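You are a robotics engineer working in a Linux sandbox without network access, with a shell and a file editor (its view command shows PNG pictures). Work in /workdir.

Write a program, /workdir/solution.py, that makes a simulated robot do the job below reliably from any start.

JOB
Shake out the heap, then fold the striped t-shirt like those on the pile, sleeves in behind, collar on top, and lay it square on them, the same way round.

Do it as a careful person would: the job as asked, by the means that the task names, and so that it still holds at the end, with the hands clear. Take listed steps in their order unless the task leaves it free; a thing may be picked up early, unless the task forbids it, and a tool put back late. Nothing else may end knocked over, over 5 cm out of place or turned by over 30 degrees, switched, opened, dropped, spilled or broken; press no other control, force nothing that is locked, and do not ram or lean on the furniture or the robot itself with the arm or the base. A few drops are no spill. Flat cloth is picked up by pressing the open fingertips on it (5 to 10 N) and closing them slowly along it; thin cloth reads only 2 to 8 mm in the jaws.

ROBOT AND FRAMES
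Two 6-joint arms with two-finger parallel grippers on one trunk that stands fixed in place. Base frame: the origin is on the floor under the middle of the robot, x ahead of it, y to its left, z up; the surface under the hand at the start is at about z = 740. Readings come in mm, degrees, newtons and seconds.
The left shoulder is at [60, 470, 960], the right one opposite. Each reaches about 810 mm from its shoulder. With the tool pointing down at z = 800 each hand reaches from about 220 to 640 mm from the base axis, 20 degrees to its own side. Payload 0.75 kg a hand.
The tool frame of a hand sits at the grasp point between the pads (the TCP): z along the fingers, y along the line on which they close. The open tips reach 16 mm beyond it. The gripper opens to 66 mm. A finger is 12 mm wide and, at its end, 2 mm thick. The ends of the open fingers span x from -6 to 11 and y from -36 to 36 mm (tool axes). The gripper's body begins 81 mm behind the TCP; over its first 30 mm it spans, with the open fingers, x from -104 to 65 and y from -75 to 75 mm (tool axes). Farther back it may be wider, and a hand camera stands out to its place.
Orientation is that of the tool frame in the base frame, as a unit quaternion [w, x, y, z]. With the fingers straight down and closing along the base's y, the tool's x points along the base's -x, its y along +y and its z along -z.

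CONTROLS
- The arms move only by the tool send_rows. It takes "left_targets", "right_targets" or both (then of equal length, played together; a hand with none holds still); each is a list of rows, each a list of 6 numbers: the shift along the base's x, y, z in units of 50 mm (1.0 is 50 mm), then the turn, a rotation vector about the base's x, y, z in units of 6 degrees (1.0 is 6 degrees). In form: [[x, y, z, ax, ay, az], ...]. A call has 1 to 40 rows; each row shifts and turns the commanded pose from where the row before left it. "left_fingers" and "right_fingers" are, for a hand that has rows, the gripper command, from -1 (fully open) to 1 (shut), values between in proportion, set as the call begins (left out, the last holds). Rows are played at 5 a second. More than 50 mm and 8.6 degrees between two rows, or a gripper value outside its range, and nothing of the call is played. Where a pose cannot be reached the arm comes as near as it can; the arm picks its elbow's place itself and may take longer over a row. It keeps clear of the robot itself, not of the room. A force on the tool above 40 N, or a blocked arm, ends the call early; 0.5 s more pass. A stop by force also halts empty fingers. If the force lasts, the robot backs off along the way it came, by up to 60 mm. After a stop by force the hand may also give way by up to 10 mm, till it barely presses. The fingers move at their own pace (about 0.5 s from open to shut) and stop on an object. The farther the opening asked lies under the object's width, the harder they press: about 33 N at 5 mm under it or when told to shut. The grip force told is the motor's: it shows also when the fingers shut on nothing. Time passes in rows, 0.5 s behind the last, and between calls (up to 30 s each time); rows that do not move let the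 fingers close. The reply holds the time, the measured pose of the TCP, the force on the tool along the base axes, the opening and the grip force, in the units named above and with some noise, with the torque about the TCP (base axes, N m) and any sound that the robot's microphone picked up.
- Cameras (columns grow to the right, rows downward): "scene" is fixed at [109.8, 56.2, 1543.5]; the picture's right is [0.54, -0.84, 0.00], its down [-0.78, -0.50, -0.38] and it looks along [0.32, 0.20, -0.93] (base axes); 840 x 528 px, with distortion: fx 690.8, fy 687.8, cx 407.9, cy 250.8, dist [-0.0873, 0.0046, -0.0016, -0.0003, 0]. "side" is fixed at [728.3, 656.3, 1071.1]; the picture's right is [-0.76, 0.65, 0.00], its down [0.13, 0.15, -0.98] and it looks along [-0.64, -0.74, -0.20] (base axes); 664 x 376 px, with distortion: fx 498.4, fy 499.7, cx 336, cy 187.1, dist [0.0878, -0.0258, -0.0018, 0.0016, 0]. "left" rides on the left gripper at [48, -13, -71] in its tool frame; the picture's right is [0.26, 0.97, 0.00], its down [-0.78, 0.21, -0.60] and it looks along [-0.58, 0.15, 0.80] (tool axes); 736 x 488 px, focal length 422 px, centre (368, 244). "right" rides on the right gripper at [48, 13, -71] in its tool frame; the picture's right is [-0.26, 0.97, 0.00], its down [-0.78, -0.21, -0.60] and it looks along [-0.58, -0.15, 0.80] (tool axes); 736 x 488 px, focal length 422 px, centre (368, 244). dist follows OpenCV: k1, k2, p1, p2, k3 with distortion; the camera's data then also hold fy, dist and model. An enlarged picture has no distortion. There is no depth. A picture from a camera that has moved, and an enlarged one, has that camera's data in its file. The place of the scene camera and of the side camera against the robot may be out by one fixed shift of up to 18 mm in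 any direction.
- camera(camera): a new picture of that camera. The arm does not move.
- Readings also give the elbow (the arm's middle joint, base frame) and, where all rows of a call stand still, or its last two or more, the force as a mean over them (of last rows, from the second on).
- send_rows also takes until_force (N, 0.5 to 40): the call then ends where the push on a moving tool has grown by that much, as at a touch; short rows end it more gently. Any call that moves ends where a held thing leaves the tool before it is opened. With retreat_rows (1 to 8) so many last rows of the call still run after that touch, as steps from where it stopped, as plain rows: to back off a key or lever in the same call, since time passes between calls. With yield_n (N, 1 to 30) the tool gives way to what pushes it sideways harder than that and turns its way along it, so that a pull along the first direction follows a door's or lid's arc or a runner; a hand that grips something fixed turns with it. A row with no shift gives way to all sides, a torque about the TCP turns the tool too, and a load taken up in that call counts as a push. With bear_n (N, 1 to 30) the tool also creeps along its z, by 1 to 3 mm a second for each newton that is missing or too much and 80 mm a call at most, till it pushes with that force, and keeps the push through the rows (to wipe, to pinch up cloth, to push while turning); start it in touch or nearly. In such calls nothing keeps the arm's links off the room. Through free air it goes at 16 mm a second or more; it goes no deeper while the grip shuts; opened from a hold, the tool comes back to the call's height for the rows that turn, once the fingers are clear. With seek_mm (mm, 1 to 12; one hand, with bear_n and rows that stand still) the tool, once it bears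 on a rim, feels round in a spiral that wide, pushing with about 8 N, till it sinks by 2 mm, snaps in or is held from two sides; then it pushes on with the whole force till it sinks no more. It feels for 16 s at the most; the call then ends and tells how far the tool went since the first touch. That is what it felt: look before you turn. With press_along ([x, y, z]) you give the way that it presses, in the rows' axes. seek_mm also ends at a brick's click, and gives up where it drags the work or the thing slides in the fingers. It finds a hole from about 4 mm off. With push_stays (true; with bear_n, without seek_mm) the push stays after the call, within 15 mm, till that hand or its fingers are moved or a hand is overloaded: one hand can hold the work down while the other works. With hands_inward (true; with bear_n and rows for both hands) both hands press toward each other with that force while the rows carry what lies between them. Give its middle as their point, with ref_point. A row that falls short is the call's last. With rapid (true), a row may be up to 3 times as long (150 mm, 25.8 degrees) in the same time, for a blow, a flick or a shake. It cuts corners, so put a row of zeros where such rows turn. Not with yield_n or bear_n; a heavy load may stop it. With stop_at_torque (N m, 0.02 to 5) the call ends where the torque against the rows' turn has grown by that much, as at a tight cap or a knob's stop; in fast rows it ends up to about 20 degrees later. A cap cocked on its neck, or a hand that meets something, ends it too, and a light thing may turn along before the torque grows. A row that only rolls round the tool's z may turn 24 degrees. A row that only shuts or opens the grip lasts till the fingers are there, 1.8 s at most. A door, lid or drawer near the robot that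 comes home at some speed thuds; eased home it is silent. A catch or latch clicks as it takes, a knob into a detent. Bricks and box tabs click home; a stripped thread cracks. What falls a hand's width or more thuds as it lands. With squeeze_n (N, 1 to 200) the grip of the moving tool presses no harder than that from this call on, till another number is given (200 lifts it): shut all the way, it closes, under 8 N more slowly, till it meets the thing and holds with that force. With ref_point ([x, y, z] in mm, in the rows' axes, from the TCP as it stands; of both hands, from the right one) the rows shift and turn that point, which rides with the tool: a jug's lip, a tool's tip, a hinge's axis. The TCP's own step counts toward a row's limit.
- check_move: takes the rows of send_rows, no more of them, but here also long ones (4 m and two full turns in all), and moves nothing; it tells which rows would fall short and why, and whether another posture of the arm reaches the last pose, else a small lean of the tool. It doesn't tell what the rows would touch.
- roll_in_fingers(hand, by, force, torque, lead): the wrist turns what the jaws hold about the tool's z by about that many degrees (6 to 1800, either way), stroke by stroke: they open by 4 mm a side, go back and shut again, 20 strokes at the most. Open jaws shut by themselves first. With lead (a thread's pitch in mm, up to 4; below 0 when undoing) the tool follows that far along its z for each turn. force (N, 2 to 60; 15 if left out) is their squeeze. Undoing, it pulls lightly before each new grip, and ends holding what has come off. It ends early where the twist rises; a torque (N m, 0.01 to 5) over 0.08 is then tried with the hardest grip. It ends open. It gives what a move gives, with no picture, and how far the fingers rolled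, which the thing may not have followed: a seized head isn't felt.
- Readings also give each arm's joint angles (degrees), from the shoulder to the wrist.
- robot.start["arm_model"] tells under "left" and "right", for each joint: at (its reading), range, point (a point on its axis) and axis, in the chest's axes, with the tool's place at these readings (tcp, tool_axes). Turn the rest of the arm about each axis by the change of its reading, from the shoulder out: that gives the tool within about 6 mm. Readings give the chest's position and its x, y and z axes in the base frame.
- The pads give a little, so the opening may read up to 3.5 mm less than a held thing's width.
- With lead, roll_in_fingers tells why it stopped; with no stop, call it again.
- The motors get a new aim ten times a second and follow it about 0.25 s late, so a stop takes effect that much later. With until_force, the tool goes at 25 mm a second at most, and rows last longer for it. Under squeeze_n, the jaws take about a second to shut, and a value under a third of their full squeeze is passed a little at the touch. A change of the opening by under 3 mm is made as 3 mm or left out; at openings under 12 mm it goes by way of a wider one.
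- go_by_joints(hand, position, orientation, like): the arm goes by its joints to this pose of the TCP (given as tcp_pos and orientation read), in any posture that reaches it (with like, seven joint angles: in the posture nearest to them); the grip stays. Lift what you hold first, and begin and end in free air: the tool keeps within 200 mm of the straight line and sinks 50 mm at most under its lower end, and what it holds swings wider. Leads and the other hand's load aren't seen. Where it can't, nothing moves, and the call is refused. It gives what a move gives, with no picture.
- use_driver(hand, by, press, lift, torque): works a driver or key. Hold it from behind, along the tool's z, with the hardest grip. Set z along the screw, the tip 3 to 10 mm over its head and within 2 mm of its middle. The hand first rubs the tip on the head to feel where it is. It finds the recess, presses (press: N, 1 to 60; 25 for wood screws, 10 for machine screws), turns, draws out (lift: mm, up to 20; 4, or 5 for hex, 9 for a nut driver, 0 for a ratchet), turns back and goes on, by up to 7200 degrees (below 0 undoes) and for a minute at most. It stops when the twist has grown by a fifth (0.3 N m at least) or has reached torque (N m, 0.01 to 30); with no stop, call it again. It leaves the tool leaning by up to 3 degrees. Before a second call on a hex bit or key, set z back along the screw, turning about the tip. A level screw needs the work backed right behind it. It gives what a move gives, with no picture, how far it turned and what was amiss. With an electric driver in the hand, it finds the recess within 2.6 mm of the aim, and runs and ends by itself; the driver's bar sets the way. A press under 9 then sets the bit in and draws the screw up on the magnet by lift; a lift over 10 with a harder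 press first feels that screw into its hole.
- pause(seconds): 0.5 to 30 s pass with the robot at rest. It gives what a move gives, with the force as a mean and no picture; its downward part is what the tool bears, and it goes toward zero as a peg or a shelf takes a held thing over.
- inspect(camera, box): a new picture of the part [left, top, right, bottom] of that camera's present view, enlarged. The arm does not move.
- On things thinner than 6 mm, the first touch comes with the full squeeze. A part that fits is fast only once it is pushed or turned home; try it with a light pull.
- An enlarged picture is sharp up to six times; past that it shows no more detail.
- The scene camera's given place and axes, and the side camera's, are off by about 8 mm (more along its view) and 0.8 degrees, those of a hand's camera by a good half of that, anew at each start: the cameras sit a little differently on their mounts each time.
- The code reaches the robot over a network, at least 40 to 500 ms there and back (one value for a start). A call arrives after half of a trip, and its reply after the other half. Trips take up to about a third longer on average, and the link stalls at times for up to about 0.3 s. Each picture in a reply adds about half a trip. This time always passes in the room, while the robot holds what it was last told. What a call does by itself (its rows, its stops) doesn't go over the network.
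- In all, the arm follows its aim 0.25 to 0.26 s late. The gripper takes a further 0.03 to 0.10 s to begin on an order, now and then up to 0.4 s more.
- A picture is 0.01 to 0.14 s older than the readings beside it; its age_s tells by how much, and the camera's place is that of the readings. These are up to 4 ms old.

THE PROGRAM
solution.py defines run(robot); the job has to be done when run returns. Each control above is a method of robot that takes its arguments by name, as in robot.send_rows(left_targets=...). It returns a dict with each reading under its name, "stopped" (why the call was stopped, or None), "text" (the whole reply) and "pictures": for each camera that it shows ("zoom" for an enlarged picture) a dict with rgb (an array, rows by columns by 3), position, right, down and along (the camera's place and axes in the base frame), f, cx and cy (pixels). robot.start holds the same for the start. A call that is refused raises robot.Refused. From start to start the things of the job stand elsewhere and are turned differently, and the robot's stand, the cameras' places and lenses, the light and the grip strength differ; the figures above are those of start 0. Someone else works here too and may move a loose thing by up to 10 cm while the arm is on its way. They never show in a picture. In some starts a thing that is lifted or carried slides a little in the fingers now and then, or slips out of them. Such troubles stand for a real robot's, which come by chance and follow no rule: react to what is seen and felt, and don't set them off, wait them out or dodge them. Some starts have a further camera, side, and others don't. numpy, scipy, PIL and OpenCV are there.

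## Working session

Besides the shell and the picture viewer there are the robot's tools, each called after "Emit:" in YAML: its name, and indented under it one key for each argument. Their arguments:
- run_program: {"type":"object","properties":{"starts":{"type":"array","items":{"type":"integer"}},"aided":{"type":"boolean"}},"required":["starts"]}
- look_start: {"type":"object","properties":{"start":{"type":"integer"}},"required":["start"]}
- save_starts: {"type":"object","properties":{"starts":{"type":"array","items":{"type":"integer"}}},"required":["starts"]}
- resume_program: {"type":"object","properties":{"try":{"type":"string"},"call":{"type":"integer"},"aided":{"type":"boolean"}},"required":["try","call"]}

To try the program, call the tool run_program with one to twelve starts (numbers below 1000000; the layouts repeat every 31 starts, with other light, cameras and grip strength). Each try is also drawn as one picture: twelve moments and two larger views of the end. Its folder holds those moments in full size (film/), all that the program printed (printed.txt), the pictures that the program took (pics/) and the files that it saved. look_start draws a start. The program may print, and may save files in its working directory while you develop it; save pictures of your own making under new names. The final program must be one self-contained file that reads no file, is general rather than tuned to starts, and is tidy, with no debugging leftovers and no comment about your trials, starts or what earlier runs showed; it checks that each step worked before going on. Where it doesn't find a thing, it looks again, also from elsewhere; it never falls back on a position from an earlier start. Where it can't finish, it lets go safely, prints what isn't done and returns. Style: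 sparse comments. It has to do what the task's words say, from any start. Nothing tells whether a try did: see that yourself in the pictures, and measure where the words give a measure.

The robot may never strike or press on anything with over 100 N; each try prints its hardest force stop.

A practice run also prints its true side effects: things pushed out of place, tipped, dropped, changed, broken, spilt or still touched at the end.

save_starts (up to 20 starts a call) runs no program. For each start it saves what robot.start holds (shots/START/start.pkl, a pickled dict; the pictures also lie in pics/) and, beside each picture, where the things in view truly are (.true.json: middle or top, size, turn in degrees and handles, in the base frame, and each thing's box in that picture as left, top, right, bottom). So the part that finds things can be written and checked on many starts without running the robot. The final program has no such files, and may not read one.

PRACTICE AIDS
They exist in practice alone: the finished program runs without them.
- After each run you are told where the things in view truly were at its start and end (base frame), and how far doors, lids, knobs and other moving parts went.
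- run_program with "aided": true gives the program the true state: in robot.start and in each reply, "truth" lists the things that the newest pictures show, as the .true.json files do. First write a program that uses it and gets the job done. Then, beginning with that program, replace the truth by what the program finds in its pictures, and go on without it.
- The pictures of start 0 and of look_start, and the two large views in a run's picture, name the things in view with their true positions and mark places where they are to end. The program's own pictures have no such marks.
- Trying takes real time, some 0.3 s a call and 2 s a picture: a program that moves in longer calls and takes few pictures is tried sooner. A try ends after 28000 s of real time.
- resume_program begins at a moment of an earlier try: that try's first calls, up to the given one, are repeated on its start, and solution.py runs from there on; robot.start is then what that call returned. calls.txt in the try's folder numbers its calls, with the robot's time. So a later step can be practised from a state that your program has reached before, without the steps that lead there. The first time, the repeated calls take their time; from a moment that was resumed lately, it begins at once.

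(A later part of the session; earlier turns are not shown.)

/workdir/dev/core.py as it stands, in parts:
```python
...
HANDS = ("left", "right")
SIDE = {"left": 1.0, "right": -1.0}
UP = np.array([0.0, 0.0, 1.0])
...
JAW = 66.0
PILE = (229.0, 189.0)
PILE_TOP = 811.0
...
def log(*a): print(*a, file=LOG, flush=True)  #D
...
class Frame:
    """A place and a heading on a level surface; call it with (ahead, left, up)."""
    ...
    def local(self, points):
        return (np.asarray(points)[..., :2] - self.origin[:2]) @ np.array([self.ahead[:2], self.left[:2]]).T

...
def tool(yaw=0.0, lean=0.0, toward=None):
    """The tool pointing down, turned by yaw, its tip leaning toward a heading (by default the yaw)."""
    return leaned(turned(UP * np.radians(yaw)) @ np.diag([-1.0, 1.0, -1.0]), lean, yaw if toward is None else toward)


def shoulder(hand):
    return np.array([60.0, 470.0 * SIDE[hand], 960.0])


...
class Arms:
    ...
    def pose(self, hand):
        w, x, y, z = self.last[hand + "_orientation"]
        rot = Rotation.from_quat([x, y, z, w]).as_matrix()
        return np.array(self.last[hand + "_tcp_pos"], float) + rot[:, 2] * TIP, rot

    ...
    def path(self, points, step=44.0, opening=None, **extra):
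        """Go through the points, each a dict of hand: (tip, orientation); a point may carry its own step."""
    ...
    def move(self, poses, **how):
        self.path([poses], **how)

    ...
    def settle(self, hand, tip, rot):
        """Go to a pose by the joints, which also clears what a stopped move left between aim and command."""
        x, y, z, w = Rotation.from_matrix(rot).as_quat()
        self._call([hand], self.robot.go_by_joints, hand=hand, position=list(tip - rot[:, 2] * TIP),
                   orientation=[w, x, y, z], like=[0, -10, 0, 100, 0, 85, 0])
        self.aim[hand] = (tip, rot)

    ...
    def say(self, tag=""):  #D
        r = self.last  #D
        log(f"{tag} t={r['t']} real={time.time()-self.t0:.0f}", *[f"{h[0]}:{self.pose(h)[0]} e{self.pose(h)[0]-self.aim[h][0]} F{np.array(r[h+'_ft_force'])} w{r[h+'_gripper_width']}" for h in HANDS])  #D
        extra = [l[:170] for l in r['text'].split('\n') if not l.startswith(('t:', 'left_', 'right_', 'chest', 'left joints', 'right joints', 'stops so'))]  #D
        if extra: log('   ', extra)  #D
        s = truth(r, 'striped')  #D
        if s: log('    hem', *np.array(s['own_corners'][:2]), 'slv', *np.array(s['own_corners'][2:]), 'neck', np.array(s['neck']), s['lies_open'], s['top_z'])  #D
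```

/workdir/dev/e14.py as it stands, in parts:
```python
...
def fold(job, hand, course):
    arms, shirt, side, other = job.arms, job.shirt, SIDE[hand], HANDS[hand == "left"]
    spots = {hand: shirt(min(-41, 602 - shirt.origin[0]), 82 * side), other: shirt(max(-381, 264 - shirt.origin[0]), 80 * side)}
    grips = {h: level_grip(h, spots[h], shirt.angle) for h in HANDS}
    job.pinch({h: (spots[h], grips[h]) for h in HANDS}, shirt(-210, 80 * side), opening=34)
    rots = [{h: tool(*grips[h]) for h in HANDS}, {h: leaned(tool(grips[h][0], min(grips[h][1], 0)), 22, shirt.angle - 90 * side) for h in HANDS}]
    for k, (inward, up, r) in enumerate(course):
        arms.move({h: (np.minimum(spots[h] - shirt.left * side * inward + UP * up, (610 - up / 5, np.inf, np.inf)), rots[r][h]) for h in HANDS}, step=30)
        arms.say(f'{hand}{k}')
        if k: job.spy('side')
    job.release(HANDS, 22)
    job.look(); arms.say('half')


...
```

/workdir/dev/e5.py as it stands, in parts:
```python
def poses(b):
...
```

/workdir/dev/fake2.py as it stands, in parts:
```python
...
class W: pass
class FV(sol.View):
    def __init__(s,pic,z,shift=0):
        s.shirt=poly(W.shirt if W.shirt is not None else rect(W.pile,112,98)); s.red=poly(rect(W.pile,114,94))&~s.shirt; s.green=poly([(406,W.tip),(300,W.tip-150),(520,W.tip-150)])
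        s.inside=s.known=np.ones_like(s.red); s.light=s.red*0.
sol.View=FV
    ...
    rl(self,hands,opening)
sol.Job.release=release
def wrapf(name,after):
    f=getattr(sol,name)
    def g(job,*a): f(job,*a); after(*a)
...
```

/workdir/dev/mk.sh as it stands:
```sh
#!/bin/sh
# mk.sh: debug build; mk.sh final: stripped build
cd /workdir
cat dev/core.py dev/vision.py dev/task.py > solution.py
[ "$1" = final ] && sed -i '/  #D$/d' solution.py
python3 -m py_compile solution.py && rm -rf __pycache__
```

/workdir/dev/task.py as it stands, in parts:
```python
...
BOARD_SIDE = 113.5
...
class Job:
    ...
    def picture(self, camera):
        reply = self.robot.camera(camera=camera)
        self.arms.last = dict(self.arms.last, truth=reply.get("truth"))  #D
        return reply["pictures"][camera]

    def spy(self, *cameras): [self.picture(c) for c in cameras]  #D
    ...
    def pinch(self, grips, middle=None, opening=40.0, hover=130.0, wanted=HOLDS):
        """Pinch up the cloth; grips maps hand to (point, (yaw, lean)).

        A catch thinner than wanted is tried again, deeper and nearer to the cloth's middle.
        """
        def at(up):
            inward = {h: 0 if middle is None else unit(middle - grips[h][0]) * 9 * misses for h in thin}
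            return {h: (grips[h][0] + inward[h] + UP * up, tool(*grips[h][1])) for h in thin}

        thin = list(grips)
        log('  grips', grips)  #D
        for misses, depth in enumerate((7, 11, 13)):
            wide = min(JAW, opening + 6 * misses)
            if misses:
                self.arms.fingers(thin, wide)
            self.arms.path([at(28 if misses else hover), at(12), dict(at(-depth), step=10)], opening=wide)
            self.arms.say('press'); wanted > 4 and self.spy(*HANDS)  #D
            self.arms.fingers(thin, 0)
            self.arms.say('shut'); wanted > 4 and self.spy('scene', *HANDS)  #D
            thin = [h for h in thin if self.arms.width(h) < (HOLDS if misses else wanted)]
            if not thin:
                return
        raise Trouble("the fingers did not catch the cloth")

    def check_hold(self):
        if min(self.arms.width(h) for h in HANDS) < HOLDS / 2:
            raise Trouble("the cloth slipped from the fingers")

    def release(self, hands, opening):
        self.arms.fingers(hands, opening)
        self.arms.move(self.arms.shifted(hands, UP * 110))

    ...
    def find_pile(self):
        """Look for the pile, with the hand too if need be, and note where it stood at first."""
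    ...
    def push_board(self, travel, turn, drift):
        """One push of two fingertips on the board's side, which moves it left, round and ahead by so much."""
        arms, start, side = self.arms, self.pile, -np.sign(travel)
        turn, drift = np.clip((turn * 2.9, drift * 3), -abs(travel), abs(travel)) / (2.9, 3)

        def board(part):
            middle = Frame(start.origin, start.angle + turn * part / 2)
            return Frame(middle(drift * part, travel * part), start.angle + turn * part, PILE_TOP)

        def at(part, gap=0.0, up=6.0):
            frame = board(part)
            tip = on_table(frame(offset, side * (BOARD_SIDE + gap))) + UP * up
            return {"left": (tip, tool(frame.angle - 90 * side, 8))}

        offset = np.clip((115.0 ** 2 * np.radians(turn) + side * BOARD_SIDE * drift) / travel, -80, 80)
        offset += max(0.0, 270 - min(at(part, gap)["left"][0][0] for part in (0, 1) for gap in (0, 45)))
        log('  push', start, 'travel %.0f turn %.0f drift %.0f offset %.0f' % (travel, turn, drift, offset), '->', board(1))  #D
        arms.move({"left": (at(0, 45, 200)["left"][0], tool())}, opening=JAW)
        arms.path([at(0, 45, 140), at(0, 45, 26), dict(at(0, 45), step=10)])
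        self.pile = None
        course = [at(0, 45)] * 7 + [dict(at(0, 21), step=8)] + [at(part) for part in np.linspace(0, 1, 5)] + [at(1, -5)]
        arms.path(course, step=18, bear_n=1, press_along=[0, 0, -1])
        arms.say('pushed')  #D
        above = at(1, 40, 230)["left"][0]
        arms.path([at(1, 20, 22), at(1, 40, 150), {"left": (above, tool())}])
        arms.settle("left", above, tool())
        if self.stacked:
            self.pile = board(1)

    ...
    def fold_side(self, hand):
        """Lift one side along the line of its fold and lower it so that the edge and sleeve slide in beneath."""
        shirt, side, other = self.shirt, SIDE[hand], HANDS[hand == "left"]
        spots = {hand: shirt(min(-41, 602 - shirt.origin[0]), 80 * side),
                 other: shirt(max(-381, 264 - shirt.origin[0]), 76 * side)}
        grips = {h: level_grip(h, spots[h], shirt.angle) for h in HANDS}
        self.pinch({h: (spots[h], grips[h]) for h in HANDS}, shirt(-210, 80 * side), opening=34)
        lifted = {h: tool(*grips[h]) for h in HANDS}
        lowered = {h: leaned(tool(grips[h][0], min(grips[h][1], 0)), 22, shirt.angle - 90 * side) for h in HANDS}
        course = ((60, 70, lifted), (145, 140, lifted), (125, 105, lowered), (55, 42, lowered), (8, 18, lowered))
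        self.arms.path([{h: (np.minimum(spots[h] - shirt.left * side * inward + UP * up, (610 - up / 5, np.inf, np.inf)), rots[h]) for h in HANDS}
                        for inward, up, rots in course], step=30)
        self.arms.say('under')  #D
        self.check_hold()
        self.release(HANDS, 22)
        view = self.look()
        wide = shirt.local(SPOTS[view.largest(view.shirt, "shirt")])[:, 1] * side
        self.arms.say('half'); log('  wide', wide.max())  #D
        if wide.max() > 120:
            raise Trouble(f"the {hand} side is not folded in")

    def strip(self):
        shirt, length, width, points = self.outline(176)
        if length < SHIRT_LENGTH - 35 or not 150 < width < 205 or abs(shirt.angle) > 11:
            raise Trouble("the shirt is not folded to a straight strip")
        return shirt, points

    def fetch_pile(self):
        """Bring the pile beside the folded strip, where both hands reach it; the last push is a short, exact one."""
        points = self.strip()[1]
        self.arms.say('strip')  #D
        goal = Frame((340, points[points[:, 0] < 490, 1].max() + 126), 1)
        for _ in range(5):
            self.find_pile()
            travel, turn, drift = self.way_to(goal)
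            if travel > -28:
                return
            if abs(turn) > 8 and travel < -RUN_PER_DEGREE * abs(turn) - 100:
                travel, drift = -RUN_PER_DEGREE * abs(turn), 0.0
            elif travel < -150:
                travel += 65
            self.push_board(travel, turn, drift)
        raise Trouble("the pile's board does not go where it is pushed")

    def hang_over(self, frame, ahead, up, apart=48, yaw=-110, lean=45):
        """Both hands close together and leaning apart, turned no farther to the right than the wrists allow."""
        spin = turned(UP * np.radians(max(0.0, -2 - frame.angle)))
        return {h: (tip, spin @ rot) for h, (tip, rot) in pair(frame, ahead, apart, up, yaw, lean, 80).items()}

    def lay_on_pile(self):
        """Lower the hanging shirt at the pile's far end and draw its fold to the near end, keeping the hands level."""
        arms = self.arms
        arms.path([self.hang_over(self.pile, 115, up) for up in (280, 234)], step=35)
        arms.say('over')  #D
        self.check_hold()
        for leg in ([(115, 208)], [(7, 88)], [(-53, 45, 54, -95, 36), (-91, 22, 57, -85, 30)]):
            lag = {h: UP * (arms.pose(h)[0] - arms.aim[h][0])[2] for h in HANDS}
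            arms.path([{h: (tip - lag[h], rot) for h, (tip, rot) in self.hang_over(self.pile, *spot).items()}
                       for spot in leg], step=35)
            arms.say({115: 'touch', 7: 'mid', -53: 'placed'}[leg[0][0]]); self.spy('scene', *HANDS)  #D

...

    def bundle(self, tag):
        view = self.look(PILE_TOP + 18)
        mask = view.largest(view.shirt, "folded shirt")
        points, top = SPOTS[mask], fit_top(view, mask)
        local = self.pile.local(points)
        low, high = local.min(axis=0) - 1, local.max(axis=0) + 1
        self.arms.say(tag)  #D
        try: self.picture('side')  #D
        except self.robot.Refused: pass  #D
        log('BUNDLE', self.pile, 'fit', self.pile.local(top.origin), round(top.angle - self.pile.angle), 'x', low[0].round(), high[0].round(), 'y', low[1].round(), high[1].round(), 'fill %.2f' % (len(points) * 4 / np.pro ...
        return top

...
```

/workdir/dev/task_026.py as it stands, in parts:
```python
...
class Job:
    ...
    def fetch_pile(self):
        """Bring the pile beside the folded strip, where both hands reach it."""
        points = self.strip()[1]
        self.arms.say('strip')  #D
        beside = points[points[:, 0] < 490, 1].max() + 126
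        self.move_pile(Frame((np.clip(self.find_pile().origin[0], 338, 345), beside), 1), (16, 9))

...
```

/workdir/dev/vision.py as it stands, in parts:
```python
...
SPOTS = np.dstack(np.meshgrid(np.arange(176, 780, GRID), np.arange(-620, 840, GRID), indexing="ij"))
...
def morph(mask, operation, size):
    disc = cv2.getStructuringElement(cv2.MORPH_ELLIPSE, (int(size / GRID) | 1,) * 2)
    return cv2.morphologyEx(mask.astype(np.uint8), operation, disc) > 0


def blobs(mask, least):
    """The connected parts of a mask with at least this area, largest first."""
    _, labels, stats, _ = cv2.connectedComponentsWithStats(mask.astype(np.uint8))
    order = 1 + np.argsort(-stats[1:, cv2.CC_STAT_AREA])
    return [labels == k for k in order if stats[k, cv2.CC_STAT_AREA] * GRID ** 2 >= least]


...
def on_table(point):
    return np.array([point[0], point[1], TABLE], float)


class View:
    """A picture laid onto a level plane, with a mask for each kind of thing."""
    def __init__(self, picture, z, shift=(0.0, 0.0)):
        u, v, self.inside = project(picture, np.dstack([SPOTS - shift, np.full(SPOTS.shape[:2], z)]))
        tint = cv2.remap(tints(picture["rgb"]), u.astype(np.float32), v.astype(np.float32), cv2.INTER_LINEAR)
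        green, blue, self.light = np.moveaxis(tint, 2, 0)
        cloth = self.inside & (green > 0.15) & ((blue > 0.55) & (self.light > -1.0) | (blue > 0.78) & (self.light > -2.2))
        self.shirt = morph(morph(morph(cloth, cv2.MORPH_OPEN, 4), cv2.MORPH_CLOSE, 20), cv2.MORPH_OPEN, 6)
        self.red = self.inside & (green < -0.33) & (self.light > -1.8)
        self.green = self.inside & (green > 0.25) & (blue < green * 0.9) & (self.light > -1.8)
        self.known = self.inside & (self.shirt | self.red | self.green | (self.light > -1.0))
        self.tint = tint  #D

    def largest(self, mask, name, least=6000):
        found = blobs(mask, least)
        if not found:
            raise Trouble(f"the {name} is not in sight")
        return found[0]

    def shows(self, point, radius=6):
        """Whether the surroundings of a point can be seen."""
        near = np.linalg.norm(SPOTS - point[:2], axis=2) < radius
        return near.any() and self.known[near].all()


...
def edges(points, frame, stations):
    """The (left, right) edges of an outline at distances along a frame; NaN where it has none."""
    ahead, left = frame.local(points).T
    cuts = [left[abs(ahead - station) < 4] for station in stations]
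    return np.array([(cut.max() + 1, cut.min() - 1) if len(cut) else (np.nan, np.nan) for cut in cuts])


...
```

```bash
cd /workdir; cp dev/task.py dev/task_027.py; python3 - <<'E'
import re
s=open('dev/task.py').read()
def rep(a,b,cnt=1):
    global s
    assert s.count(a)==cnt,(a,s.count(a))
    s=s.replace(a,b)
def block(start,end,new):
    global s
    i=s.index(start); j=s.index(end,i); s=s[:i]+new+s[j:]

# pushes
block("        def at(part, gap=0.0, up=6.0):","        if self.stacked:\n            self.pile = board(1)",'''        def at(part, gap=0.0, up=6.0, least_y=-np.inf):
            frame = board(part)
            tip = on_table(frame(offset, side * (BOARD_SIDE + gap))) + UP * up
            return {"left": (np.maximum(tip, (0, least_y, 0)), tool(frame.angle - 90 * side, 8))}

        offset = np.clip((115.0 ** 2 * np.radians(turn) + side * BOARD_SIDE * drift) / travel, -80, 80)
        offset += max(0.0, 270 - min(at(part, gap)["left"][0][0] for part in (0, 1) for gap in (0, 45)))
        log('  push', start, 'travel %.0f turn %.0f drift %.0f offset %.0f' % (travel, turn, drift, offset), '->', board(1))  #D
        # Fingertips that start sliding inward close before the shoulder dig in, so they get a run-up.
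        high, over, low, down = (at(0, 45, up, 545 if travel < 0 else -np.inf) for up in (200, 140, 26, 6))
        arms.move({"left": (high["left"][0], tool())}, opening=JAW)
        arms.path([over, low, dict(down, step=10)])
        self.pile = None
        course = [down] * 3 + [at(0, 45)] + [at(part) for part in np.linspace(0, 1, 5)] + [at(1, -5)]
        arms.path(course, step=18, bear_n=1.5, press_along=[0, 0, -1])
        arms.say('pushed')  #D
        above = at(1, 40, 230)["left"][0]
        arms.path([at(1, 20, 22), at(1, 40, 150), {"left": (above, tool())}])
        arms.settle("left", above, tool())
''')
# side folds
rep("602 - shirt.origin[0]), 80 * side)","602 - shirt.origin[0]), 82 * side)")
rep("264 - shirt.origin[0]), 76 * side)}","264 - shirt.origin[0]), 80 * side)}")
block("        course = ((60, 70, lifted)","        self.arms.say('under')",'''        far, high = (185, 175) if hand == "left" else (165, 150)
        course = ((60, 70, lifted), (far, high, lifted), (far - 42, high - 22, lowered), (55, 45, lowered), (5, 18, lowered))

        def at(inward, up, rots):
            tips = {h: spots[h] - shirt.left * side * inward + UP * up for h in HANDS}
            return {h: (np.minimum(tips[h], (610 - up / 5, np.inf, np.inf)), rots[h]) for h in HANDS}

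        self.arms.path([at(*point) for point in course], step=30)
''')
rep("not 150 < width < 205","not 135 < width < 205")
# fetch
rep('where both hands reach it; the last push is a short, exact one."""','where both hands reach it."""')
rep("goal = Frame((340, points[points[:, 0] < 490, 1].max() + 126), 1)","goal = Frame((345, points[points[:, 0] < 490, 1].max() + 126), 4)")
rep("""            elif travel < -150:
                travel += 65
""","")
rep("        for _ in range(5):\n            self.find_pile()","        for _ in range(4):\n            self.find_pile()")
# lay
block("    def lay_on_pile(self):","    def bundle(self, tag):",'''    def lay_on_pile(self, hem, collar):
        """Lower the hanging shirt at the pile's far end and draw its fold to the near end.

        The hem half stays where it touches down and the collar half follows the hands; each is aimed so many mm left.
        """
        arms = self.arms

        def at(aim, *spot):
            return self.hang_over(Frame(self.pile(-91), self.pile.angle + np.degrees(aim / 200), PILE_TOP), *spot)

        while hem > -20 and np.linalg.norm(at(hem, 206, 280)["right"][0] - shoulder("right")) > 800:
            hem -= 3
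        arms.path([at(hem, 206, 280), at(hem, 206, 234)], step=35)
        arms.say('over'); log('  aim %.0f %.0f' % (hem, collar))  #D
        self.check_hold()
        sag = {h: UP * (arms.aim[h][0] - arms.pose(h)[0])[2] for h in HANDS}
        course = (at(hem, 206, 208), at(hem, 98, 88), at(collar, 38, 45, 54, -95, 36), at(collar, 0, 22, 57, -85, 30))
        arms.path([{h: (tip + sag[h], rot) for h, (tip, rot) in poses.items()} for poses in course], step=35)
        arms.say('placed')  #D

    def see_halves(self):
        """How far left of the pile's middle the hem half and the collar half of the laid shirt lie."""
        view, pile = View(self.picture("scene"), PILE_TOP + 18, self.shift), self.pile
        shirt = view.largest(view.shirt, "shirt", 3000)
        stations = np.arange(30, 90, 8)
        sides, marks = edges(SPOTS[shirt], pile, stations), {}
        for hand, edge in zip(HANDS, sides.T):
            seen = [y * SIDE[hand] for x, y in zip(stations, edge) if view.shows(pile(x, y + 10 * SIDE[hand]), 5)]
            if seen:
                marks[hand] = (np.percentile(seen, 75) - PILE[1] / 2) * SIDE[hand]
        for patch in blobs(view.navy & shirt, 400)[:1]:
            left, right = np.percentile(pile.local(SPOTS[patch])[:, 1], [98, 2])
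            if left - right > 70:
                marks["collar"] = (left + right) / 2
        log('  marks', {k: round(v) for k, v in marks.items()}, 'end %.0f' % pile.local(SPOTS[shirt])[:, 0].max())  #D
        known = list(marks.values()) or [0.0]
        left, right = marks.get("left", max(known)), marks.get("right", min(known))
        middle, play = (left + right) / 2, max(0.0, left - right) / 2
        apart = np.clip(marks.get("collar", middle) - middle, -play, play)
        return np.array([middle - apart, middle + apart])

    def stack(self):
        """Lift the strip by its middle, so that it folds in half, and lay it on the pile, anew while it lies askew."""
        shirt = self.strip()[0]
        middle = Frame(shirt(-226), shirt.angle)
        self.pinch({"left": (middle(0, 54), (middle.angle + 90, -5)), "right": (middle(0, -54), (middle.angle - 90, -28))},
                   opening=62, wanted=5.0)
        self.arms.path([self.hang_over(middle, 30, 70, 54, -90, 20), self.hang_over(middle, 50, 335)], step=35)
        self.arms.say('up')  #D
        self.check_hold()
        aims = np.array([10.0, 0.0])
        for slack in (6, 7, 9, np.inf):
            self.lay_on_pile(*aims)
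            off = self.see_halves()
            log('  off', off)  #D
            if max(*abs(off), abs(off[0] - off[1]) / 1.5) < slack:
                break
            aims = np.clip(aims - off, -35, 35)
            self.arms.path([self.hang_over(self.pile, *spot) for spot in ((-53, 55, 54, -95, 36), (20, 130), (100, 260))],
                           step=35)
        self.stacked = True
        self.release(HANDS, 26)

''')
rep("; wanted > 4 and self.spy(*HANDS)","")
rep("; wanted > 4 and self.spy('scene', *HANDS)","")
open('dev/task.py','w').write(s)
s=open('dev/vision.py').read()
rep("        self.red = self.inside","        self.navy = morph(self.shirt & (self.light < -0.55) & (green < 0.42) & (blue > 0.6), cv2.MORPH_OPEN, 5)\n        self.red = self.inside")
open('dev/vision.py','w').write(s)
s=open('dev/fake2.py').read()
rep("s.light=s.red*0.","s.light=s.red*0.; s.navy=s.red&False")
rep("sol.Job.release=release","sol.Job.release=release\nsol.Job.see_halves=lambda self:np.array([-9.,9.])*W.sg\nW.sg=int(os.environ.get('SG',1))")
open('dev/fake2.py','w').write(s)
E
dev/mk.sh; time python3 dev/fake2.py 2>&1 | cut -c1-260 | head -80
```

```text
0 calls 68 t 168 (392,506 @6.0) [(341,215 @5.1), (395,505 @5.9)]
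1 calls 73 t 179 (331,319 @-22.0) [(329,384 @-2.1), (344,212 @1.3), (331,316 @-19.1)]
2 calls 68 t 166 (315,447 @6.0) [(341,222 @2.3), (315,451 @4.8)]
3 calls 81 t 205 (423,316 @-19.0) [(408,397 @-1.6), (352,212 @3.6), (403,355 @-10.8), (422,374 @-13.8), (415,319 @-17.0)]
4 calls 82 t 200 (388,488 @-16.0) [(382,428 @1.2), (345,215 @2.1), (381,427 @4.6), (388,488 @-12.2)]
5 calls 77 t 189 (375,437 @-5.0) [(378,409 @5.1), (345,219 @4.3), (375,403 @5.1), (370,437 @-4.8)]
6 calls 77 t 190 (391,466 @17.0) [(399,423 @6.7), (352,217 @4.2), (398,425 @3.9), (390,463 @17.1)]
7 calls 77 t 194 (376,262 @0.0) [(348,384 @-1.3), (346,218 @2.7), (375,283 @3.5), (375,266 @1.0)]
8 calls 68 t 164 (323,439 @2.0) [(348,211 @0.2), (321,440 @1.3)]
9 calls 77 t 189 (346,408 @-9.0) [(347,368 @4.3), (346,218 @2.4), (345,375 @3.9), (346,408 @-7.3)]
10 calls 72 t 177 (383,439 @12.0) [(344,215 @2.7), (382,405 @0.4), (383,447 @11.1)]
11 calls 73 t 182 (328,597 @-5.0) [(329,568 @2.0), (345,230 @0.1), (329,600 @-6.3)]
12 calls 78 t 191 (364,334 @-24.0) [(364,386 @-5.8), (358,350 @4.0), (346,217 @1.0), (368,333 @-22.6)]
13 calls 68 t 165 (361,419 @11.0) [(348,216 @6.6), (361,417 @7.2)]
14 calls 82 t 201 (331,557 @-7.0) [(335,521 @4.9), (345,209 @2.3), (328,528 @0.8), (329,551 @-7.1)]
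15 calls 77 t 194 (391,564 @-17.0) [(383,491 @1.2), (345,223 @5.3), (387,494 @3.3), (392,566 @-19.9)]
16 calls 68 t 168 (390,540 @0.0) [(343,213 @5.5), (388,542 @-1.6)]
17 calls 68 t 166 (380,430 @0.0) [(349,210 @4.5), (376,433 @0.3)]
18 calls 82 t 202 (389,498 @-16.0) [(382,428 @1.4), (340,212 @5.3), (381,430 @2.4), (387,499 @-19.4)]
19 calls 82 t 200 (338,477 @-12.0) [(340,425 @5.4), (346,208 @5.8), (337,414 @4.2), (342,480 @-11.8)]
20 calls 77 t 188 (399,424 @-9.0) [(403,379 @5.7), (362,219 @0.2), (395,387 @0.8), (396,427 @-11.7)]
21 calls 77 t 192 (382,465 @-30.0) [(362,358 @2.3), (344,215 @2.1), (356,359 @-0.0), (381,462 @-31.1)]
22 calls 77 t 190 (337,427 @26.0) [(356,360 @7.0), (340,213 @2.9), (355,350 @5.2), (342,426 @25.5)]
23 calls 77 t 193 (369,515 @-28.0) [(350,407 @1.6), (342,217 @5.2), (353,406 @1.5), (375,512 @-31.1)]
24 calls 73 t 181 (355,277 @0.0) [(342,381 @-1.4), (346,207 @5.4), (356,277 @-1.2)]
25 calls 68 t 166 (388,353 @0.0) [(348,209 @4.2), (384,352 @0.5)]
26 calls 82 t 204 (364,568 @16.0) [(364,529 @-0.0), (344,228 @5.7), (368,536 @6.1), (360,564 @17.5)]
27 calls 77 t 195 (398,440 @24.0) [(415,376 @4.1), (377,212 @6.2), (419,384 @7.7), (398,434 @26.4)]
28 calls 77 t 188 (336,419 @29.0) [(358,340 @4.6), (343,208 @2.0), (358,340 @0.3), (335,421 @29.2)]
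29 calls 77 t 193 (405,305 @6.0) [(378,385 @-2.6), (341,213 @2.1), (383,357 @3.1), (406,303 @8.1)]
30 calls 77 t 194 (324,522 @-11.0) [(323,472 @2.8), (350,214 @8.8), (324,464 @11.9), (331,525 @-9.8)]
real	1m41.657s
user	1m21.743s
sys	0m20.361s
```

Emit:
run_program:
  starts: [151,152,153,154,155,156,158,159,162,166,176,177]
  aided: true

```text
start 151: the program ran to its end; ended at 218 s after 103 calls; force stops 0; side effects: none; picture: runs/029_start151/film.png
truly, at the start (base frame, mm): striped t-shirt middle [453.0, 12.0, 772.0], its own corners (two of the hem, then the upper outer ends) [[374.0, 21.0, 741.0], [447.0, 16.0, 741.0], [484.0, -94.0, 741.0], [412.0, 97.0, 741.0]], the middle of its top edge [531.0, -25.0, 745.0], 20% lying open; yo-yo middle [240.0, -320.0, 755.0], turned 90.0 degrees; folded red t-shirt middle [395.0, 439.0, 801.0], turned -65.0 degrees
truly, at the end (base frame, mm): striped t-shirt middle [599.0, 206.0, 770.0], its own corners (two of the hem, then the upper outer ends) [[549.0, 256.0, 751.0], [532.0, 206.0, 757.0], [546.0, 196.0, 745.0], [549.0, 221.0, 745.0]], the middle of its top edge [606.0, 207.0, 741.0], 19% lying open; folded red t-shirt middle [385.0, 423.0, 801.0], turned -59.0 degrees; folded grey t-shirt middle [390.0, 418.0, 780.0], turned -61.0 degrees; folded yellow t-shirt middle [388.0, 426.0, 759.0], turned -62.0 degrees; green shorts middle [423.0, -419.0, 768.0], its own corners (two of the hem, then the upper outer ends) [[377.0, -402.0, 741.0], [404.0, -511.0, 741.0], [454.0, -472.0, 743.0], [471.0, -435.0, 741.0]], the middle of its top edge [543.0, -430.0, 756.0], 25% lying open; t-shirt board middle [388.0, 424.0, 744.0], turned -61.0 degrees; whistle middle [213.0, -441.0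, 749.0], turned -98.0 degrees; yo-yo middle [240.0, -320.0, 755.0], turned 90.0 degrees
stack: a move was cut short (out of reach)
stack: the shirt is not in sight
Not done: the shirt is not folded on the pile, as the shirt is not in sight.

start 152: the program ran to its end; ended at 220 s after 93 calls; force stops 0; side effects: none; picture: runs/029_start152/film.png
truly, at the start (base frame, mm): striped t-shirt middle [456.0, -15.0, 772.0], its own corners (two of the hem, then the upper outer ends) [[377.0, -16.0, 741.0], [450.0, -11.0, 741.0], [501.0, -116.0, 741.0], [405.0, 65.0, 741.0]], the middle of its top edge [539.0, -41.0, 745.0], 21% lying open; folded red t-shirt middle [333.0, 418.0, 801.0], turned -61.0 degrees; folded grey t-shirt middle [338.0, 411.0, 780.0], turned -60.0 degrees; folded yellow t-shirt middle [335.0, 419.0, 759.0], turned -62.0 degrees; t-shirt board middle [336.0, 419.0, 744.0], turned -61.0 degrees; yo-yo middle [240.0, -320.0, 755.0], turned 90.0 degrees; green shorts middle [423.0, -419.0, 768.0], its own corners (two of the hem, then the upper outer ends) [[377.0, -402.0, 741.0], [404.0, -511.0, 741.0], [454.0, -472.0, 743.0], [471.0, -435.0, 741.0]], the middle of its top edge [543.0, -430.0, 756.0], 25% lying open
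truly, at the end (base frame, mm): striped t-shirt middle [305.0, 410.0, 827.0], its own corners (two of the hem, then the upper outer ends) [[342.0, 447.0, 813.0], [378.0, 411.0, 823.0], [349.0, 419.0, 812.0], [346.0, 446.0, 826.0]], the middle of its top edge [416.0, 461.0, 804.0], 31% lying open; folded red t-shirt middle [304.0, 414.0, 801.0], turned -67.0 degrees; folded grey t-shirt middle [310.0, 408.0, 780.0], turned -67.0 degrees; folded yellow t-shirt middle [307.0, 415.0, 759.0], turned -68.0 degrees; t-shirt board middle [309.0, 418.0, 744.0], turned -67.0 degrees; green shorts middle [423.0, -419.0, 768.0], its own corners (two of the hem, then the upper outer ends) [[377.0, -402.0, 741.0], [404.0, -511.0, 741.0], [454.0, -472.0, 743.0], [471.0, -435.0, 741.0]], the middle of its top edge [543.0, -430.0, 756.0], 25% lying open; whistle middle [213.0, -441.0, 749.0], turned -98.0 degrees; yo-yo middle [240.0, -320.0, 755.0], turned 90.0 degrees

start 153: the program ran to its end; ended at 236 s after 109 calls; force stops 1, the hardest at 40 N; side effects: none; picture: runs/029_start153/film.png
truly, at the start (base frame, mm): striped t-shirt middle [475.0, -153.0, 772.0], its own corners (two of the hem, then the upper outer ends) [[397.0, -141.0, 741.0], [469.0, -148.0, 741.0], [502.0, -260.0, 741.0], [438.0, -66.0, 741.0]], the middle of its top edge [552.0, -194.0, 745.0], 21% lying open; folded red t-shirt middle [402.0, 305.0, 801.0], turned -84.0 degrees; folded grey t-shirt middle [408.0, 306.0, 780.0], turned -83.0 degrees; folded yellow t-shirt middle [404.0, 306.0, 759.0], turned -85.0 degrees; t-shirt board middle [405.0, 305.0, 744.0], turned -84.0 degrees; yo-yo middle [290.0, -470.0, 755.0], turned 90.0 degrees
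truly, at the end (base frame, mm): striped t-shirt middle [361.0, 299.0, 830.0], its own corners (two of the hem, then the upper outer ends) [[433.0, 336.0, 836.0], [399.0, 272.0, 813.0], [409.0, 250.0, 818.0], [399.0, 285.0, 829.0]], the middle of its top edge [482.0, 319.0, 822.0], 27% lying open; whistle middle [263.0, -591.0, 749.0], turned -98.0 degrees; yo-yo middle [290.0, -470.0, 755.0], turned 90.0 degrees; green shorts middle [473.0, -569.0, 768.0], its own corners (two of the hem, then the upper outer ends) [[428.0, -552.0, 741.0], [454.0, -661.0, 741.0], [504.0, -622.0, 743.0], [521.0, -585.0, 741.0]], the middle of its top edge [593.0, -579.0, 756.0], 25% lying open; folded red t-shirt middle [369.0, 300.0, 801.0], turned -82.0 degrees; folded grey t-shirt middle [377.0, 302.0, 780.0], turned -82.0 degrees; folded yellow t-shirt middle [373.0, 301.0, 759.0], turned -83.0 degrees; t-shirt board middle [373.0, 301.0, 744.0], turned -82.0 degrees
shake_out: a move was cut short (stopped in row 6 (left hand): the force on the tool passed its limit at 40 N (the readings are from after the stop); the commanded pose is now the measured one)

start 154: the program ran to its end; ended at 241 s after 101 calls; force stops 1, the hardest at 40 N; side effects: tee board was pushed out of place; picture: runs/029_start154/film.png
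truly, at the start (base frame, mm): striped t-shirt middle [431.0, 184.0, 772.0], its own corners (two of the hem, then the upper outer ends) [[356.0, 209.0, 741.0], [426.0, 189.0, 741.0], [440.0, 74.0, 741.0], [409.0, 275.0, 741.0]], the middle of its top edge [501.0, 131.0, 745.0], 21% lying open; folded red t-shirt middle [320.0, 524.0, 801.0], turned -101.0 degrees; folded grey t-shirt middle [323.0, 511.0, 780.0], turned -100.0 degrees; folded yellow t-shirt middle [323.0, 523.0, 759.0], turned -102.0 degrees; t-shirt board middle [324.0, 522.0, 744.0], turned -101.0 degrees; yo-yo middle [240.0, -220.0, 755.0], turned 90.0 degrees; green shorts middle [423.0, -319.0, 768.0], its own corners (two of the hem, then the upper outer ends) [[377.0, -302.0, 741.0], [404.0, -411.0, 741.0], [454.0, -372.0, 743.0], [471.0, -335.0, 741.0]], the middle of its top edge [543.0, -330.0, 756.0], 25% lying open; whistle middle [213.0, -341.0, 749.0], turned -98.0 degrees
truly, at the end (base frame, mm): striped t-shirt middle [342.0, 500.0, 829.0], its own corners (two of the hem, then the upper outer ends) [[399.0, 507.0, 830.0], [370.0, 436.0, 829.0], [409.0, 482.0, 812.0], [371.0, 507.0, 832.0]], the middle of its top edge [469.0, 480.0, 813.0], 28% lying open; folded red t-shirt middle [363.0, 496.0, 801.0], turned -103.0 degrees; folded grey t-shirt middle [367.0, 486.0, 780.0], turned -101.0 degrees; folded yellow t-shirt middle [368.0, 498.0, 759.0], turned -103.0 degrees; t-shirt board middle [369.0, 497.0, 744.0], turned -102.0 degrees; green shorts middle [423.0, -319.0, 768.0], its own corners (two of the hem, then the upper outer ends) [[377.0, -302.0, 741.0], [404.0, -411.0, 741.0], [454.0, -372.0, 743.0], [471.0, -335.0, 741.0]], the middle of its top edge [543.0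, -330.0, 756.0], 25% lying open; whistle middle [213.0, -341.0, 749.0], turned -98.0 degrees
fetch_pile: a move was cut short (stopped in row 22 (left hand): the force on the tool passed its limit at 40 N (the readings are from after the stop); the commanded pose is now the measured one)

start 155: the program ran to its end; ended at 193 s after 87 calls; force stops 0; side effects: none; picture: runs/029_start155/film.png
truly, at the start (base frame, mm): striped t-shirt middle [433.0, 156.0, 772.0], its own corners (two of the hem, then the upper outer ends) [[356.0, 175.0, 741.0], [428.0, 162.0, 741.0], [453.0, 48.0, 741.0], [403.0, 246.0, 741.0]], the middle of its top edge [507.0, 111.0, 745.0], 21% lying open; folded red t-shirt middle [388.0, 506.0, 801.0], turned -84.0 degrees; folded grey t-shirt middle [395.0, 507.0, 780.0], turned -83.0 degrees; yo-yo middle [240.0, -220.0, 755.0], turned 90.0 degrees; folded yellow t-shirt middle [391.0, 507.0, 759.0], turned -85.0 degrees; t-shirt board middle [391.0, 506.0, 744.0], turned -84.0 degrees; green shorts middle [423.0, -319.0, 768.0], its own corners (two of the hem, then the upper outer ends) [[378.0, -302.0, 741.0], [404.0, -411.0, 741.0], [454.0, -372.0, 743.0], [471.0, -335.0, 741.0]], the middle of its top edge [543.0, -329.0, 756.0], 25% lying open; whistle middle [213.0, -341.0, 749.0], turned -98.0 degrees
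truly, at the end (base frame, mm): striped t-shirt middle [372.0, 521.0, 827.0], its own corners (two of the hem, then the upper outer ends) [[459.0, 565.0, 830.0], [483.0, 502.0, 818.0], [430.0, 542.0, 835.0], [390.0, 516.0, 829.0]], the middle of its top edge [469.0, 526.0, 822.0], 25% lying open; folded red t-shirt middle [378.0, 521.0, 801.0], turned -90.0 degrees; folded grey t-shirt middle [387.0, 520.0, 780.0], turned -89.0 degrees; folded yellow t-shirt middle [383.0, 523.0, 759.0], turned -90.0 degrees; t-shirt board middle [384.0, 522.0, 744.0], turned -89.0 degrees; green shorts middle [423.0, -319.0, 768.0], its own corners (two of the hem, then the upper outer ends) [[378.0, -302.0, 741.0], [404.0, -411.0, 741.0], [454.0, -372.0, 743.0], [471.0, -335.0, 741.0]], the middle of its top edge [543.0, -329.0, 756.0], 25% lying open; whistle middle [213.0, -341.0, 749.0], turned -98.0 degrees

start 156: the program ran to its end; ended at 315 s after 119 calls; force stops 1, the hardest at 40 N; side effects: none; picture: runs/029_start156/film.png
truly, at the start (base frame, mm): striped t-shirt middle [457.0, -31.0, 772.0], its own corners (two of the hem, then the upper outer ends) [[379.0, -46.0, 741.0], [450.0, -28.0, 741.0], [519.0, -122.0, 741.0], [392.0, 38.0, 741.0]], the middle of its top edge [543.0, -42.0, 745.0], 20% lying open; folded red t-shirt middle [328.0, 321.0, 801.0], turned -112.0 degrees; folded grey t-shirt middle [328.0, 317.0, 780.0], turned -111.0 degrees; folded yellow t-shirt middle [331.0, 321.0, 759.0], turned -113.0 degrees; t-shirt board middle [331.0, 319.0, 744.0], turned -112.0 degrees; yo-yo middle [240.0, -420.0, 755.0], turned 90.0 degrees
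truly, at the end (base frame, mm): striped t-shirt middle [308.0, 310.0, 829.0], its own corners (two of the hem, then the upper outer ends) [[380.0, 296.0, 820.0], [332.0, 222.0, 815.0], [352.0, 249.0, 826.0], [355.0, 308.0, 832.0]], the middle of its top edge [407.0, 261.0, 813.0], 27% lying open; green shorts middle [423.0, -519.0, 768.0], its own corners (two of the hem, then the upper outer ends) [[378.0, -502.0, 741.0], [404.0, -611.0, 741.0], [454.0, -572.0, 743.0], [471.0, -535.0, 741.0]], the middle of its top edge [543.0, -529.0, 756.0], 25% lying open; whistle middle [213.0, -541.0, 749.0], turned -98.0 degrees; yo-yo middle [240.0, -420.0, 755.0], turned 90.0 degrees; folded red t-shirt middle [313.0, 303.0, 801.0], turned -110.0 degrees; folded grey t-shirt middle [315.0, 297.0, 780.0], turned -109.0 degrees; folded yellow t-shirt middle [317.0, 303.0, 759.0], turned -111.0 degrees; t-shirt board middle [318.0, 303.0, 744.0], turned -110.0 degrees
fetch_pile: a move was cut short (stopped in row 18 (left hand): the force on the tool passed its limit at 40 N (the readings are from after the stop); the commanded pose is now the measured one)

start 158: the program ran to its end; ended at 244 s after 109 calls; force stops 0; side effects: none; picture: runs/029_start158/film.png
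truly, at the start (base frame, mm): striped t-shirt middle [446.0, -143.0, 772.0], its own corners (two of the hem, then the upper outer ends) [[367.0, -148.0, 741.0], [439.0, -139.0, 741.0], [496.0, -241.0, 741.0], [390.0, -66.0, 741.0]], the middle of its top edge [530.0, -165.0, 745.0], 21% lying open; folded red t-shirt middle [420.0, 318.0, 801.0], turned -109.0 degrees; folded grey t-shirt middle [421.0, 311.0, 780.0], turned -108.0 degrees; folded yellow t-shirt middle [423.0, 317.0, 759.0], turned -110.0 degrees; t-shirt board middle [423.0, 316.0, 744.0], turned -109.0 degrees; yo-yo middle [290.0, -470.0, 755.0], turned 90.0 degrees
truly, at the end (base frame, mm): striped t-shirt middle [397.0, 310.0, 829.0], its own corners (two of the hem, then the upper outer ends) [[456.0, 347.0, 823.0], [458.0, 278.0, 822.0], [433.0, 310.0, 823.0], [457.0, 299.0, 816.0]], the middle of its top edge [503.0, 234.0, 811.0], 29% lying open; whistle middle [263.0, -591.0, 749.0], turned -98.0 degrees; yo-yo middle [290.0, -470.0, 755.0], turned 90.0 degrees; green shorts middle [473.0, -569.0, 768.0], its own corners (two of the hem, then the upper outer ends) [[427.0, -552.0, 741.0], [454.0, -661.0, 741.0], [504.0, -622.0, 743.0], [521.0, -585.0, 741.0]], the middle of its top edge [593.0, -580.0, 756.0], 25% lying open; folded red t-shirt middle [403.0, 306.0, 801.0], turned -107.0 degrees; folded grey t-shirt middle [406.0, 298.0, 780.0], turned -106.0 degrees; folded yellow t-shirt middle [408.0, 306.0, 759.0], turned -108.0 degrees; t-shirt board middle [409.0, 308.0, 744.0], turned -107.0 degrees

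start 159: the program ran to its end; ended at 109 s after 59 calls; force stops 0; side effects: none; picture: runs/029_start159/film.png
truly, at the start (base frame, mm): striped t-shirt middle [432.0, 158.0, 772.0], its own corners (two of the hem, then the upper outer ends) [[355.0, 141.0, 741.0], [425.0, 160.0, 741.0], [497.0, 68.0, 741.0], [366.0, 225.0, 741.0]], the middle of its top edge [519.0, 149.0, 745.0], 20% lying open; folded red t-shirt middle [385.0, 489.0, 801.0], turned -106.0 degrees; folded grey t-shirt middle [387.0, 480.0, 780.0], turned -105.0 degrees; folded yellow t-shirt middle [388.0, 489.0, 759.0], turned -107.0 degrees; t-shirt board middle [388.0, 487.0, 744.0], turned -106.0 degrees; yo-yo middle [240.0, -270.0, 755.0], turned 90.0 degrees; green shorts middle [423.0, -369.0, 768.0], its own corners (two of the hem, then the upper outer ends) [[377.0, -352.0, 741.0], [404.0, -461.0, 741.0], [454.0, -422.0, 743.0], [471.0, -385.0, 741.0]], the middle of its top edge [543.0, -380.0, 756.0], 25% lying open; whistle middle [213.0, -391.0, 749.0], turned -98.0 degrees
truly, at the end (base frame, mm): striped t-shirt middle [504.0, -46.0, 759.0], its own corners (two of the hem, then the upper outer ends) [[386.0, -84.0, 748.0], [447.0, -104.0, 742.0], [523.0, -224.0, 742.0], [534.0, 196.0, 753.0]], the middle of its top edge [513.0, -23.0, 742.0], 32% lying open; folded red t-shirt middle [385.0, 489.0, 801.0], turned -106.0 degrees; folded grey t-shirt middle [387.0, 480.0, 780.0], turned -105.0 degrees; folded yellow t-shirt middle [388.0, 489.0, 759.0], turned -107.0 degrees; t-shirt board middle [388.0, 487.0, 744.0], turned -106.0 degrees; green shorts middle [423.0, -369.0, 768.0], its own corners (two of the hem, then the upper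 outer ends) [[377.0, -352.0, 741.0], [404.0, -461.0, 741.0], [454.0, -422.0, 743.0], [471.0, -385.0, 741.0]], the middle of its top edge [543.0, -380.0, 756.0], 25% lying open; whistle middle [213.0, -391.0, 749.0], turned -98.0 degrees; yo-yo middle [240.0, -270.0, 755.0], turned 90.0 degrees
spread: the hem does not lie open
spread: the hem does not lie open
spread: the hem does not lie open
Not done: the shirt is not folded on the pile, as the hem does not lie open.

start 162: the program ran to its end; ended at 99 s after 61 calls; force stops 3, the hardest at 40 N; side effects: none; picture: runs/029_start162/film.png
truly, at the start (base frame, mm): striped t-shirt middle [498.0, -82.0, 772.0], its own corners (two of the hem, then the upper outer ends) [[419.0, -89.0, 741.0], [491.0, -78.0, 741.0], [551.0, -178.0, 741.0], [440.0, -7.0, 741.0]], the middle of its top edge [582.0, -101.0, 745.0], 20% lying open; yo-yo middle [290.0, -470.0, 755.0], turned 90.0 degrees; folded red t-shirt middle [373.0, 262.0, 801.0], turned -90.0 degrees; folded grey t-shirt middle [379.0, 259.0, 780.0], turned -89.0 degrees; green shorts middle [473.0, -569.0, 768.0], its own corners (two of the hem, then the upper outer ends) [[427.0, -552.0, 741.0], [454.0, -661.0, 741.0], [504.0, -622.0, 743.0], [521.0, -585.0, 741.0]], the middle of its top edge [593.0, -580.0, 756.0], 25% lying open; folded yellow t-shirt middle [376.0, 263.0, 759.0], turned -90.0 degrees; t-shirt board middle [376.0, 262.0, 744.0], turned -90.0 degrees
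truly, at the end (base frame, mm): striped t-shirt middle [500.0, -81.0, 770.0], its own corners (two of the hem, then the upper outer ends) [[419.0, -89.0, 741.0], [491.0, -79.0, 741.0], [583.0, -163.0, 741.0], [442.0, -6.0, 750.0]], the middle of its top edge [586.0, -99.0, 745.0], 20% lying open; yo-yo middle [290.0, -470.0, 755.0], turned 90.0 degrees; whistle middle [263.0, -591.0, 749.0], turned -98.0 degrees; green shorts middle [473.0, -569.0, 768.0], its own corners (two of the hem, then the upper outer ends) [[427.0, -552.0, 741.0], [454.0, -661.0, 741.0], [504.0, -622.0, 743.0], [521.0, -585.0, 741.0]], the middle of its top edge [593.0, -580.0, 756.0], 25% lying open; folded red t-shirt middle [360.0, 275.0, 801.0], turned -85.0 degrees; folded grey t-shirt middle [367.0, 274.0, 780.0], turned -85.0 degrees; folded yellow t-shirt middle [364.0, 275.0, 759.0], turned -87.0 degrees; t-shirt board middle [364.0, 274.0, 744.0], turned -86.0 degrees
shake_out: a move was cut short (stopped in row 1 (left hand): the force on the tool passed its limit at 40 N (the readings are from after the stop); the commanded pose is now the measured one)
shake_out: a move was cut short (stopped in row 6 (left hand): the force on the tool passed its limit at 40 N (the readings are from after the stop); the commanded pose is now the measured one)
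shake_out: a move was cut short (stopped in row 1 (left hand): the force on the tool passed its limit at 40 N (the readings are from after the stop); the commanded pose is now the measured one)
Not done: the shirt is not folded on the pile, as a move was cut short (stopped in row 1 (left hand): the force on the tool passed its limit at 40 N (the readings are from after the stop); the commanded pose is now the measured one).

start 166: the program ran to its end; ended at 237 s after 100 calls; force stops 0; side effects: none; picture: runs/029_start166/film.png
truly, at the start (base frame, mm): striped t-shirt middle [429.0, 143.0, 772.0], its own corners (two of the hem, then the upper outer ends) [[355.0, 171.0, 741.0], [425.0, 149.0, 741.0], [435.0, 33.0, 741.0], [410.0, 236.0, 741.0]], the middle of its top edge [497.0, 89.0, 745.0], 21% lying open; yo-yo middle [240.0, -170.0, 755.0], turned 90.0 degrees; folded red t-shirt middle [325.0, 598.0, 801.0], turned -94.0 degrees; folded grey t-shirt middle [328.0, 590.0, 780.0], turned -94.0 degrees; green shorts middle [423.0, -269.0, 768.0], its own corners (two of the hem, then the upper outer ends) [[377.0, -252.0, 741.0], [404.0, -361.0, 741.0], [454.0, -322.0, 743.0], [471.0, -285.0, 741.0]], the middle of its top edge [543.0, -280.0, 756.0], 25% lying open; folded yellow t-shirt middle [327.0, 598.0, 759.0], turned -95.0 degrees; t-shirt board middle [328.0, 597.0, 744.0], turned -95.0 degrees
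truly, at the end (base frame, mm): striped t-shirt middle [283.0, 604.0, 829.0], its own corners (two of the hem, then the upper outer ends) [[347.0, 635.0, 816.0], [337.0, 551.0, 813.0], [331.0, 531.0, 821.0], [347.0, 601.0, 825.0]], the middle of its top edge [414.0, 611.0, 809.0], 30% lying open; folded red t-shirt middle [289.0, 607.0, 801.0], turned -91.0 degrees; folded grey t-shirt middle [296.0, 604.0, 780.0], turned -90.0 degrees; folded yellow t-shirt middle [294.0, 609.0, 759.0], turned -91.0 degrees; t-shirt board middle [295.0, 609.0, 744.0], turned -90.0 degrees

start 176: the program ran to its end; ended at 224 s after 93 calls; force stops 0; side effects: none; picture: runs/029_start176/film.png
truly, at the start (base frame, mm): striped t-shirt middle [421.0, -4.0, 772.0], its own corners (two of the hem, then the upper outer ends) [[343.0, -18.0, 741.0], [414.0, -2.0, 741.0], [481.0, -97.0, 741.0], [358.0, 66.0, 741.0]], the middle of its top edge [507.0, -17.0, 745.0], 21% lying open; yo-yo middle [240.0, -320.0, 755.0], turned 90.0 degrees; folded red t-shirt middle [380.0, 468.0, 801.0], turned -120.0 degrees; folded grey t-shirt middle [379.0, 466.0, 780.0], turned -120.0 degrees; folded yellow t-shirt middle [382.0, 467.0, 759.0], turned -121.0 degrees; t-shirt board middle [382.0, 465.0, 744.0], turned -120.0 degrees; green shorts middle [423.0, -419.0, 768.0], its own corners (two of the hem, then the upper outer ends) [[377.0, -402.0, 741.0], [404.0, -511.0, 741.0], [454.0, -472.0, 743.0], [471.0, -435.0, 741.0]], the middle of its top edge [543.0, -430.0, 756.0], 25% lying open
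truly, at the end (base frame, mm): striped t-shirt middle [362.0, 494.0, 829.0], its own corners (two of the hem, then the upper outer ends) [[413.0, 487.0, 819.0], [393.0, 444.0, 813.0], [413.0, 466.0, 816.0], [417.0, 488.0, 829.0]], the middle of its top edge [468.0, 451.0, 801.0], 27% lying open; folded red t-shirt middle [356.0, 495.0, 801.0], turned -112.0 degrees; folded grey t-shirt middle [358.0, 489.0, 780.0], turned -111.0 degrees; folded yellow t-shirt middle [360.0, 494.0, 759.0], turned -112.0 degrees; t-shirt board middle [364.0, 494.0, 744.0], turned -111.0 degrees; green shorts middle [423.0, -419.0, 768.0], its own corners (two of the hem, then the upper outer ends) [[377.0, -402.0, 741.0], [404.0, -511.0, 741.0], [454.0, -472.0, 743.0], [471.0, -435.0, 741.0]], the middle of its top edge [543.0, -430.0, 756.0], 25% lying open; whistle middle [213.0, -441.0, 749.0], turned -98.0 degrees; yo-yo middle [240.0, -320.0, 755.0], turned 90.0 degrees

start 177: the program ran to its end; ended at 202 s after 93 calls; force stops 0; side effects: none; picture: runs/029_start177/film.png
truly, at the start (base frame, mm): striped t-shirt middle [437.0, 51.0, 772.0], its own corners (two of the hem, then the upper outer ends) [[361.0, 74.0, 741.0], [432.0, 57.0, 741.0], [449.0, -59.0, 741.0], [412.0, 142.0, 741.0]], the middle of its top edge [508.0, 1.0, 745.0], 21% lying open; yo-yo middle [240.0, -320.0, 755.0], turned 90.0 degrees; green shorts middle [423.0, -419.0, 768.0], its own corners (two of the hem, then the upper outer ends) [[378.0, -402.0, 741.0], [404.0, -511.0, 741.0], [454.0, -472.0, 743.0], [471.0, -435.0, 741.0]], the middle of its top edge [543.0, -429.0, 756.0], 25% lying open; folded red t-shirt middle [333.0, 426.0, 801.0], turned -64.0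 degrees; folded grey t-shirt middle [339.0, 419.0, 780.0], turned -63.0 degrees; folded yellow t-shirt middle [336.0, 427.0, 759.0], turned -65.0 degrees; t-shirt board middle [337.0, 427.0, 744.0], turned -64.0 degrees
truly, at the end (base frame, mm): striped t-shirt middle [315.0, 430.0, 825.0], its own corners (two of the hem, then the upper outer ends) [[380.0, 473.0, 830.0], [411.0, 429.0, 821.0], [362.0, 445.0, 825.0], [352.0, 453.0, 825.0]], the middle of its top edge [420.0, 467.0, 818.0], 29% lying open; folded red t-shirt middle [327.0, 424.0, 801.0], turned -66.0 degrees; folded grey t-shirt middle [333.0, 417.0, 780.0], turned -65.0 degrees; folded yellow t-shirt middle [330.0, 426.0, 759.0], turned -66.0 degrees; t-shirt board middle [331.0, 427.0, 744.0], turned -65.0 degrees; green shorts middle [423.0, -419.0, 768.0], its own corners (two of the hem, then the upper outer ends) [[378.0, -402.0, 741.0], [404.0, -511.0, 741.0], [454.0, -472.0, 743.0], [471.0, -435.0, 741.0]], the middle of its top edge [543.0, -429.0, 756.0], 25% lying open; whistle middle [213.0, -441.0, 749.0], turned -98.0 degrees; yo-yo middle [240.0, -320.0, 755.0], turned 90.0 degrees
```

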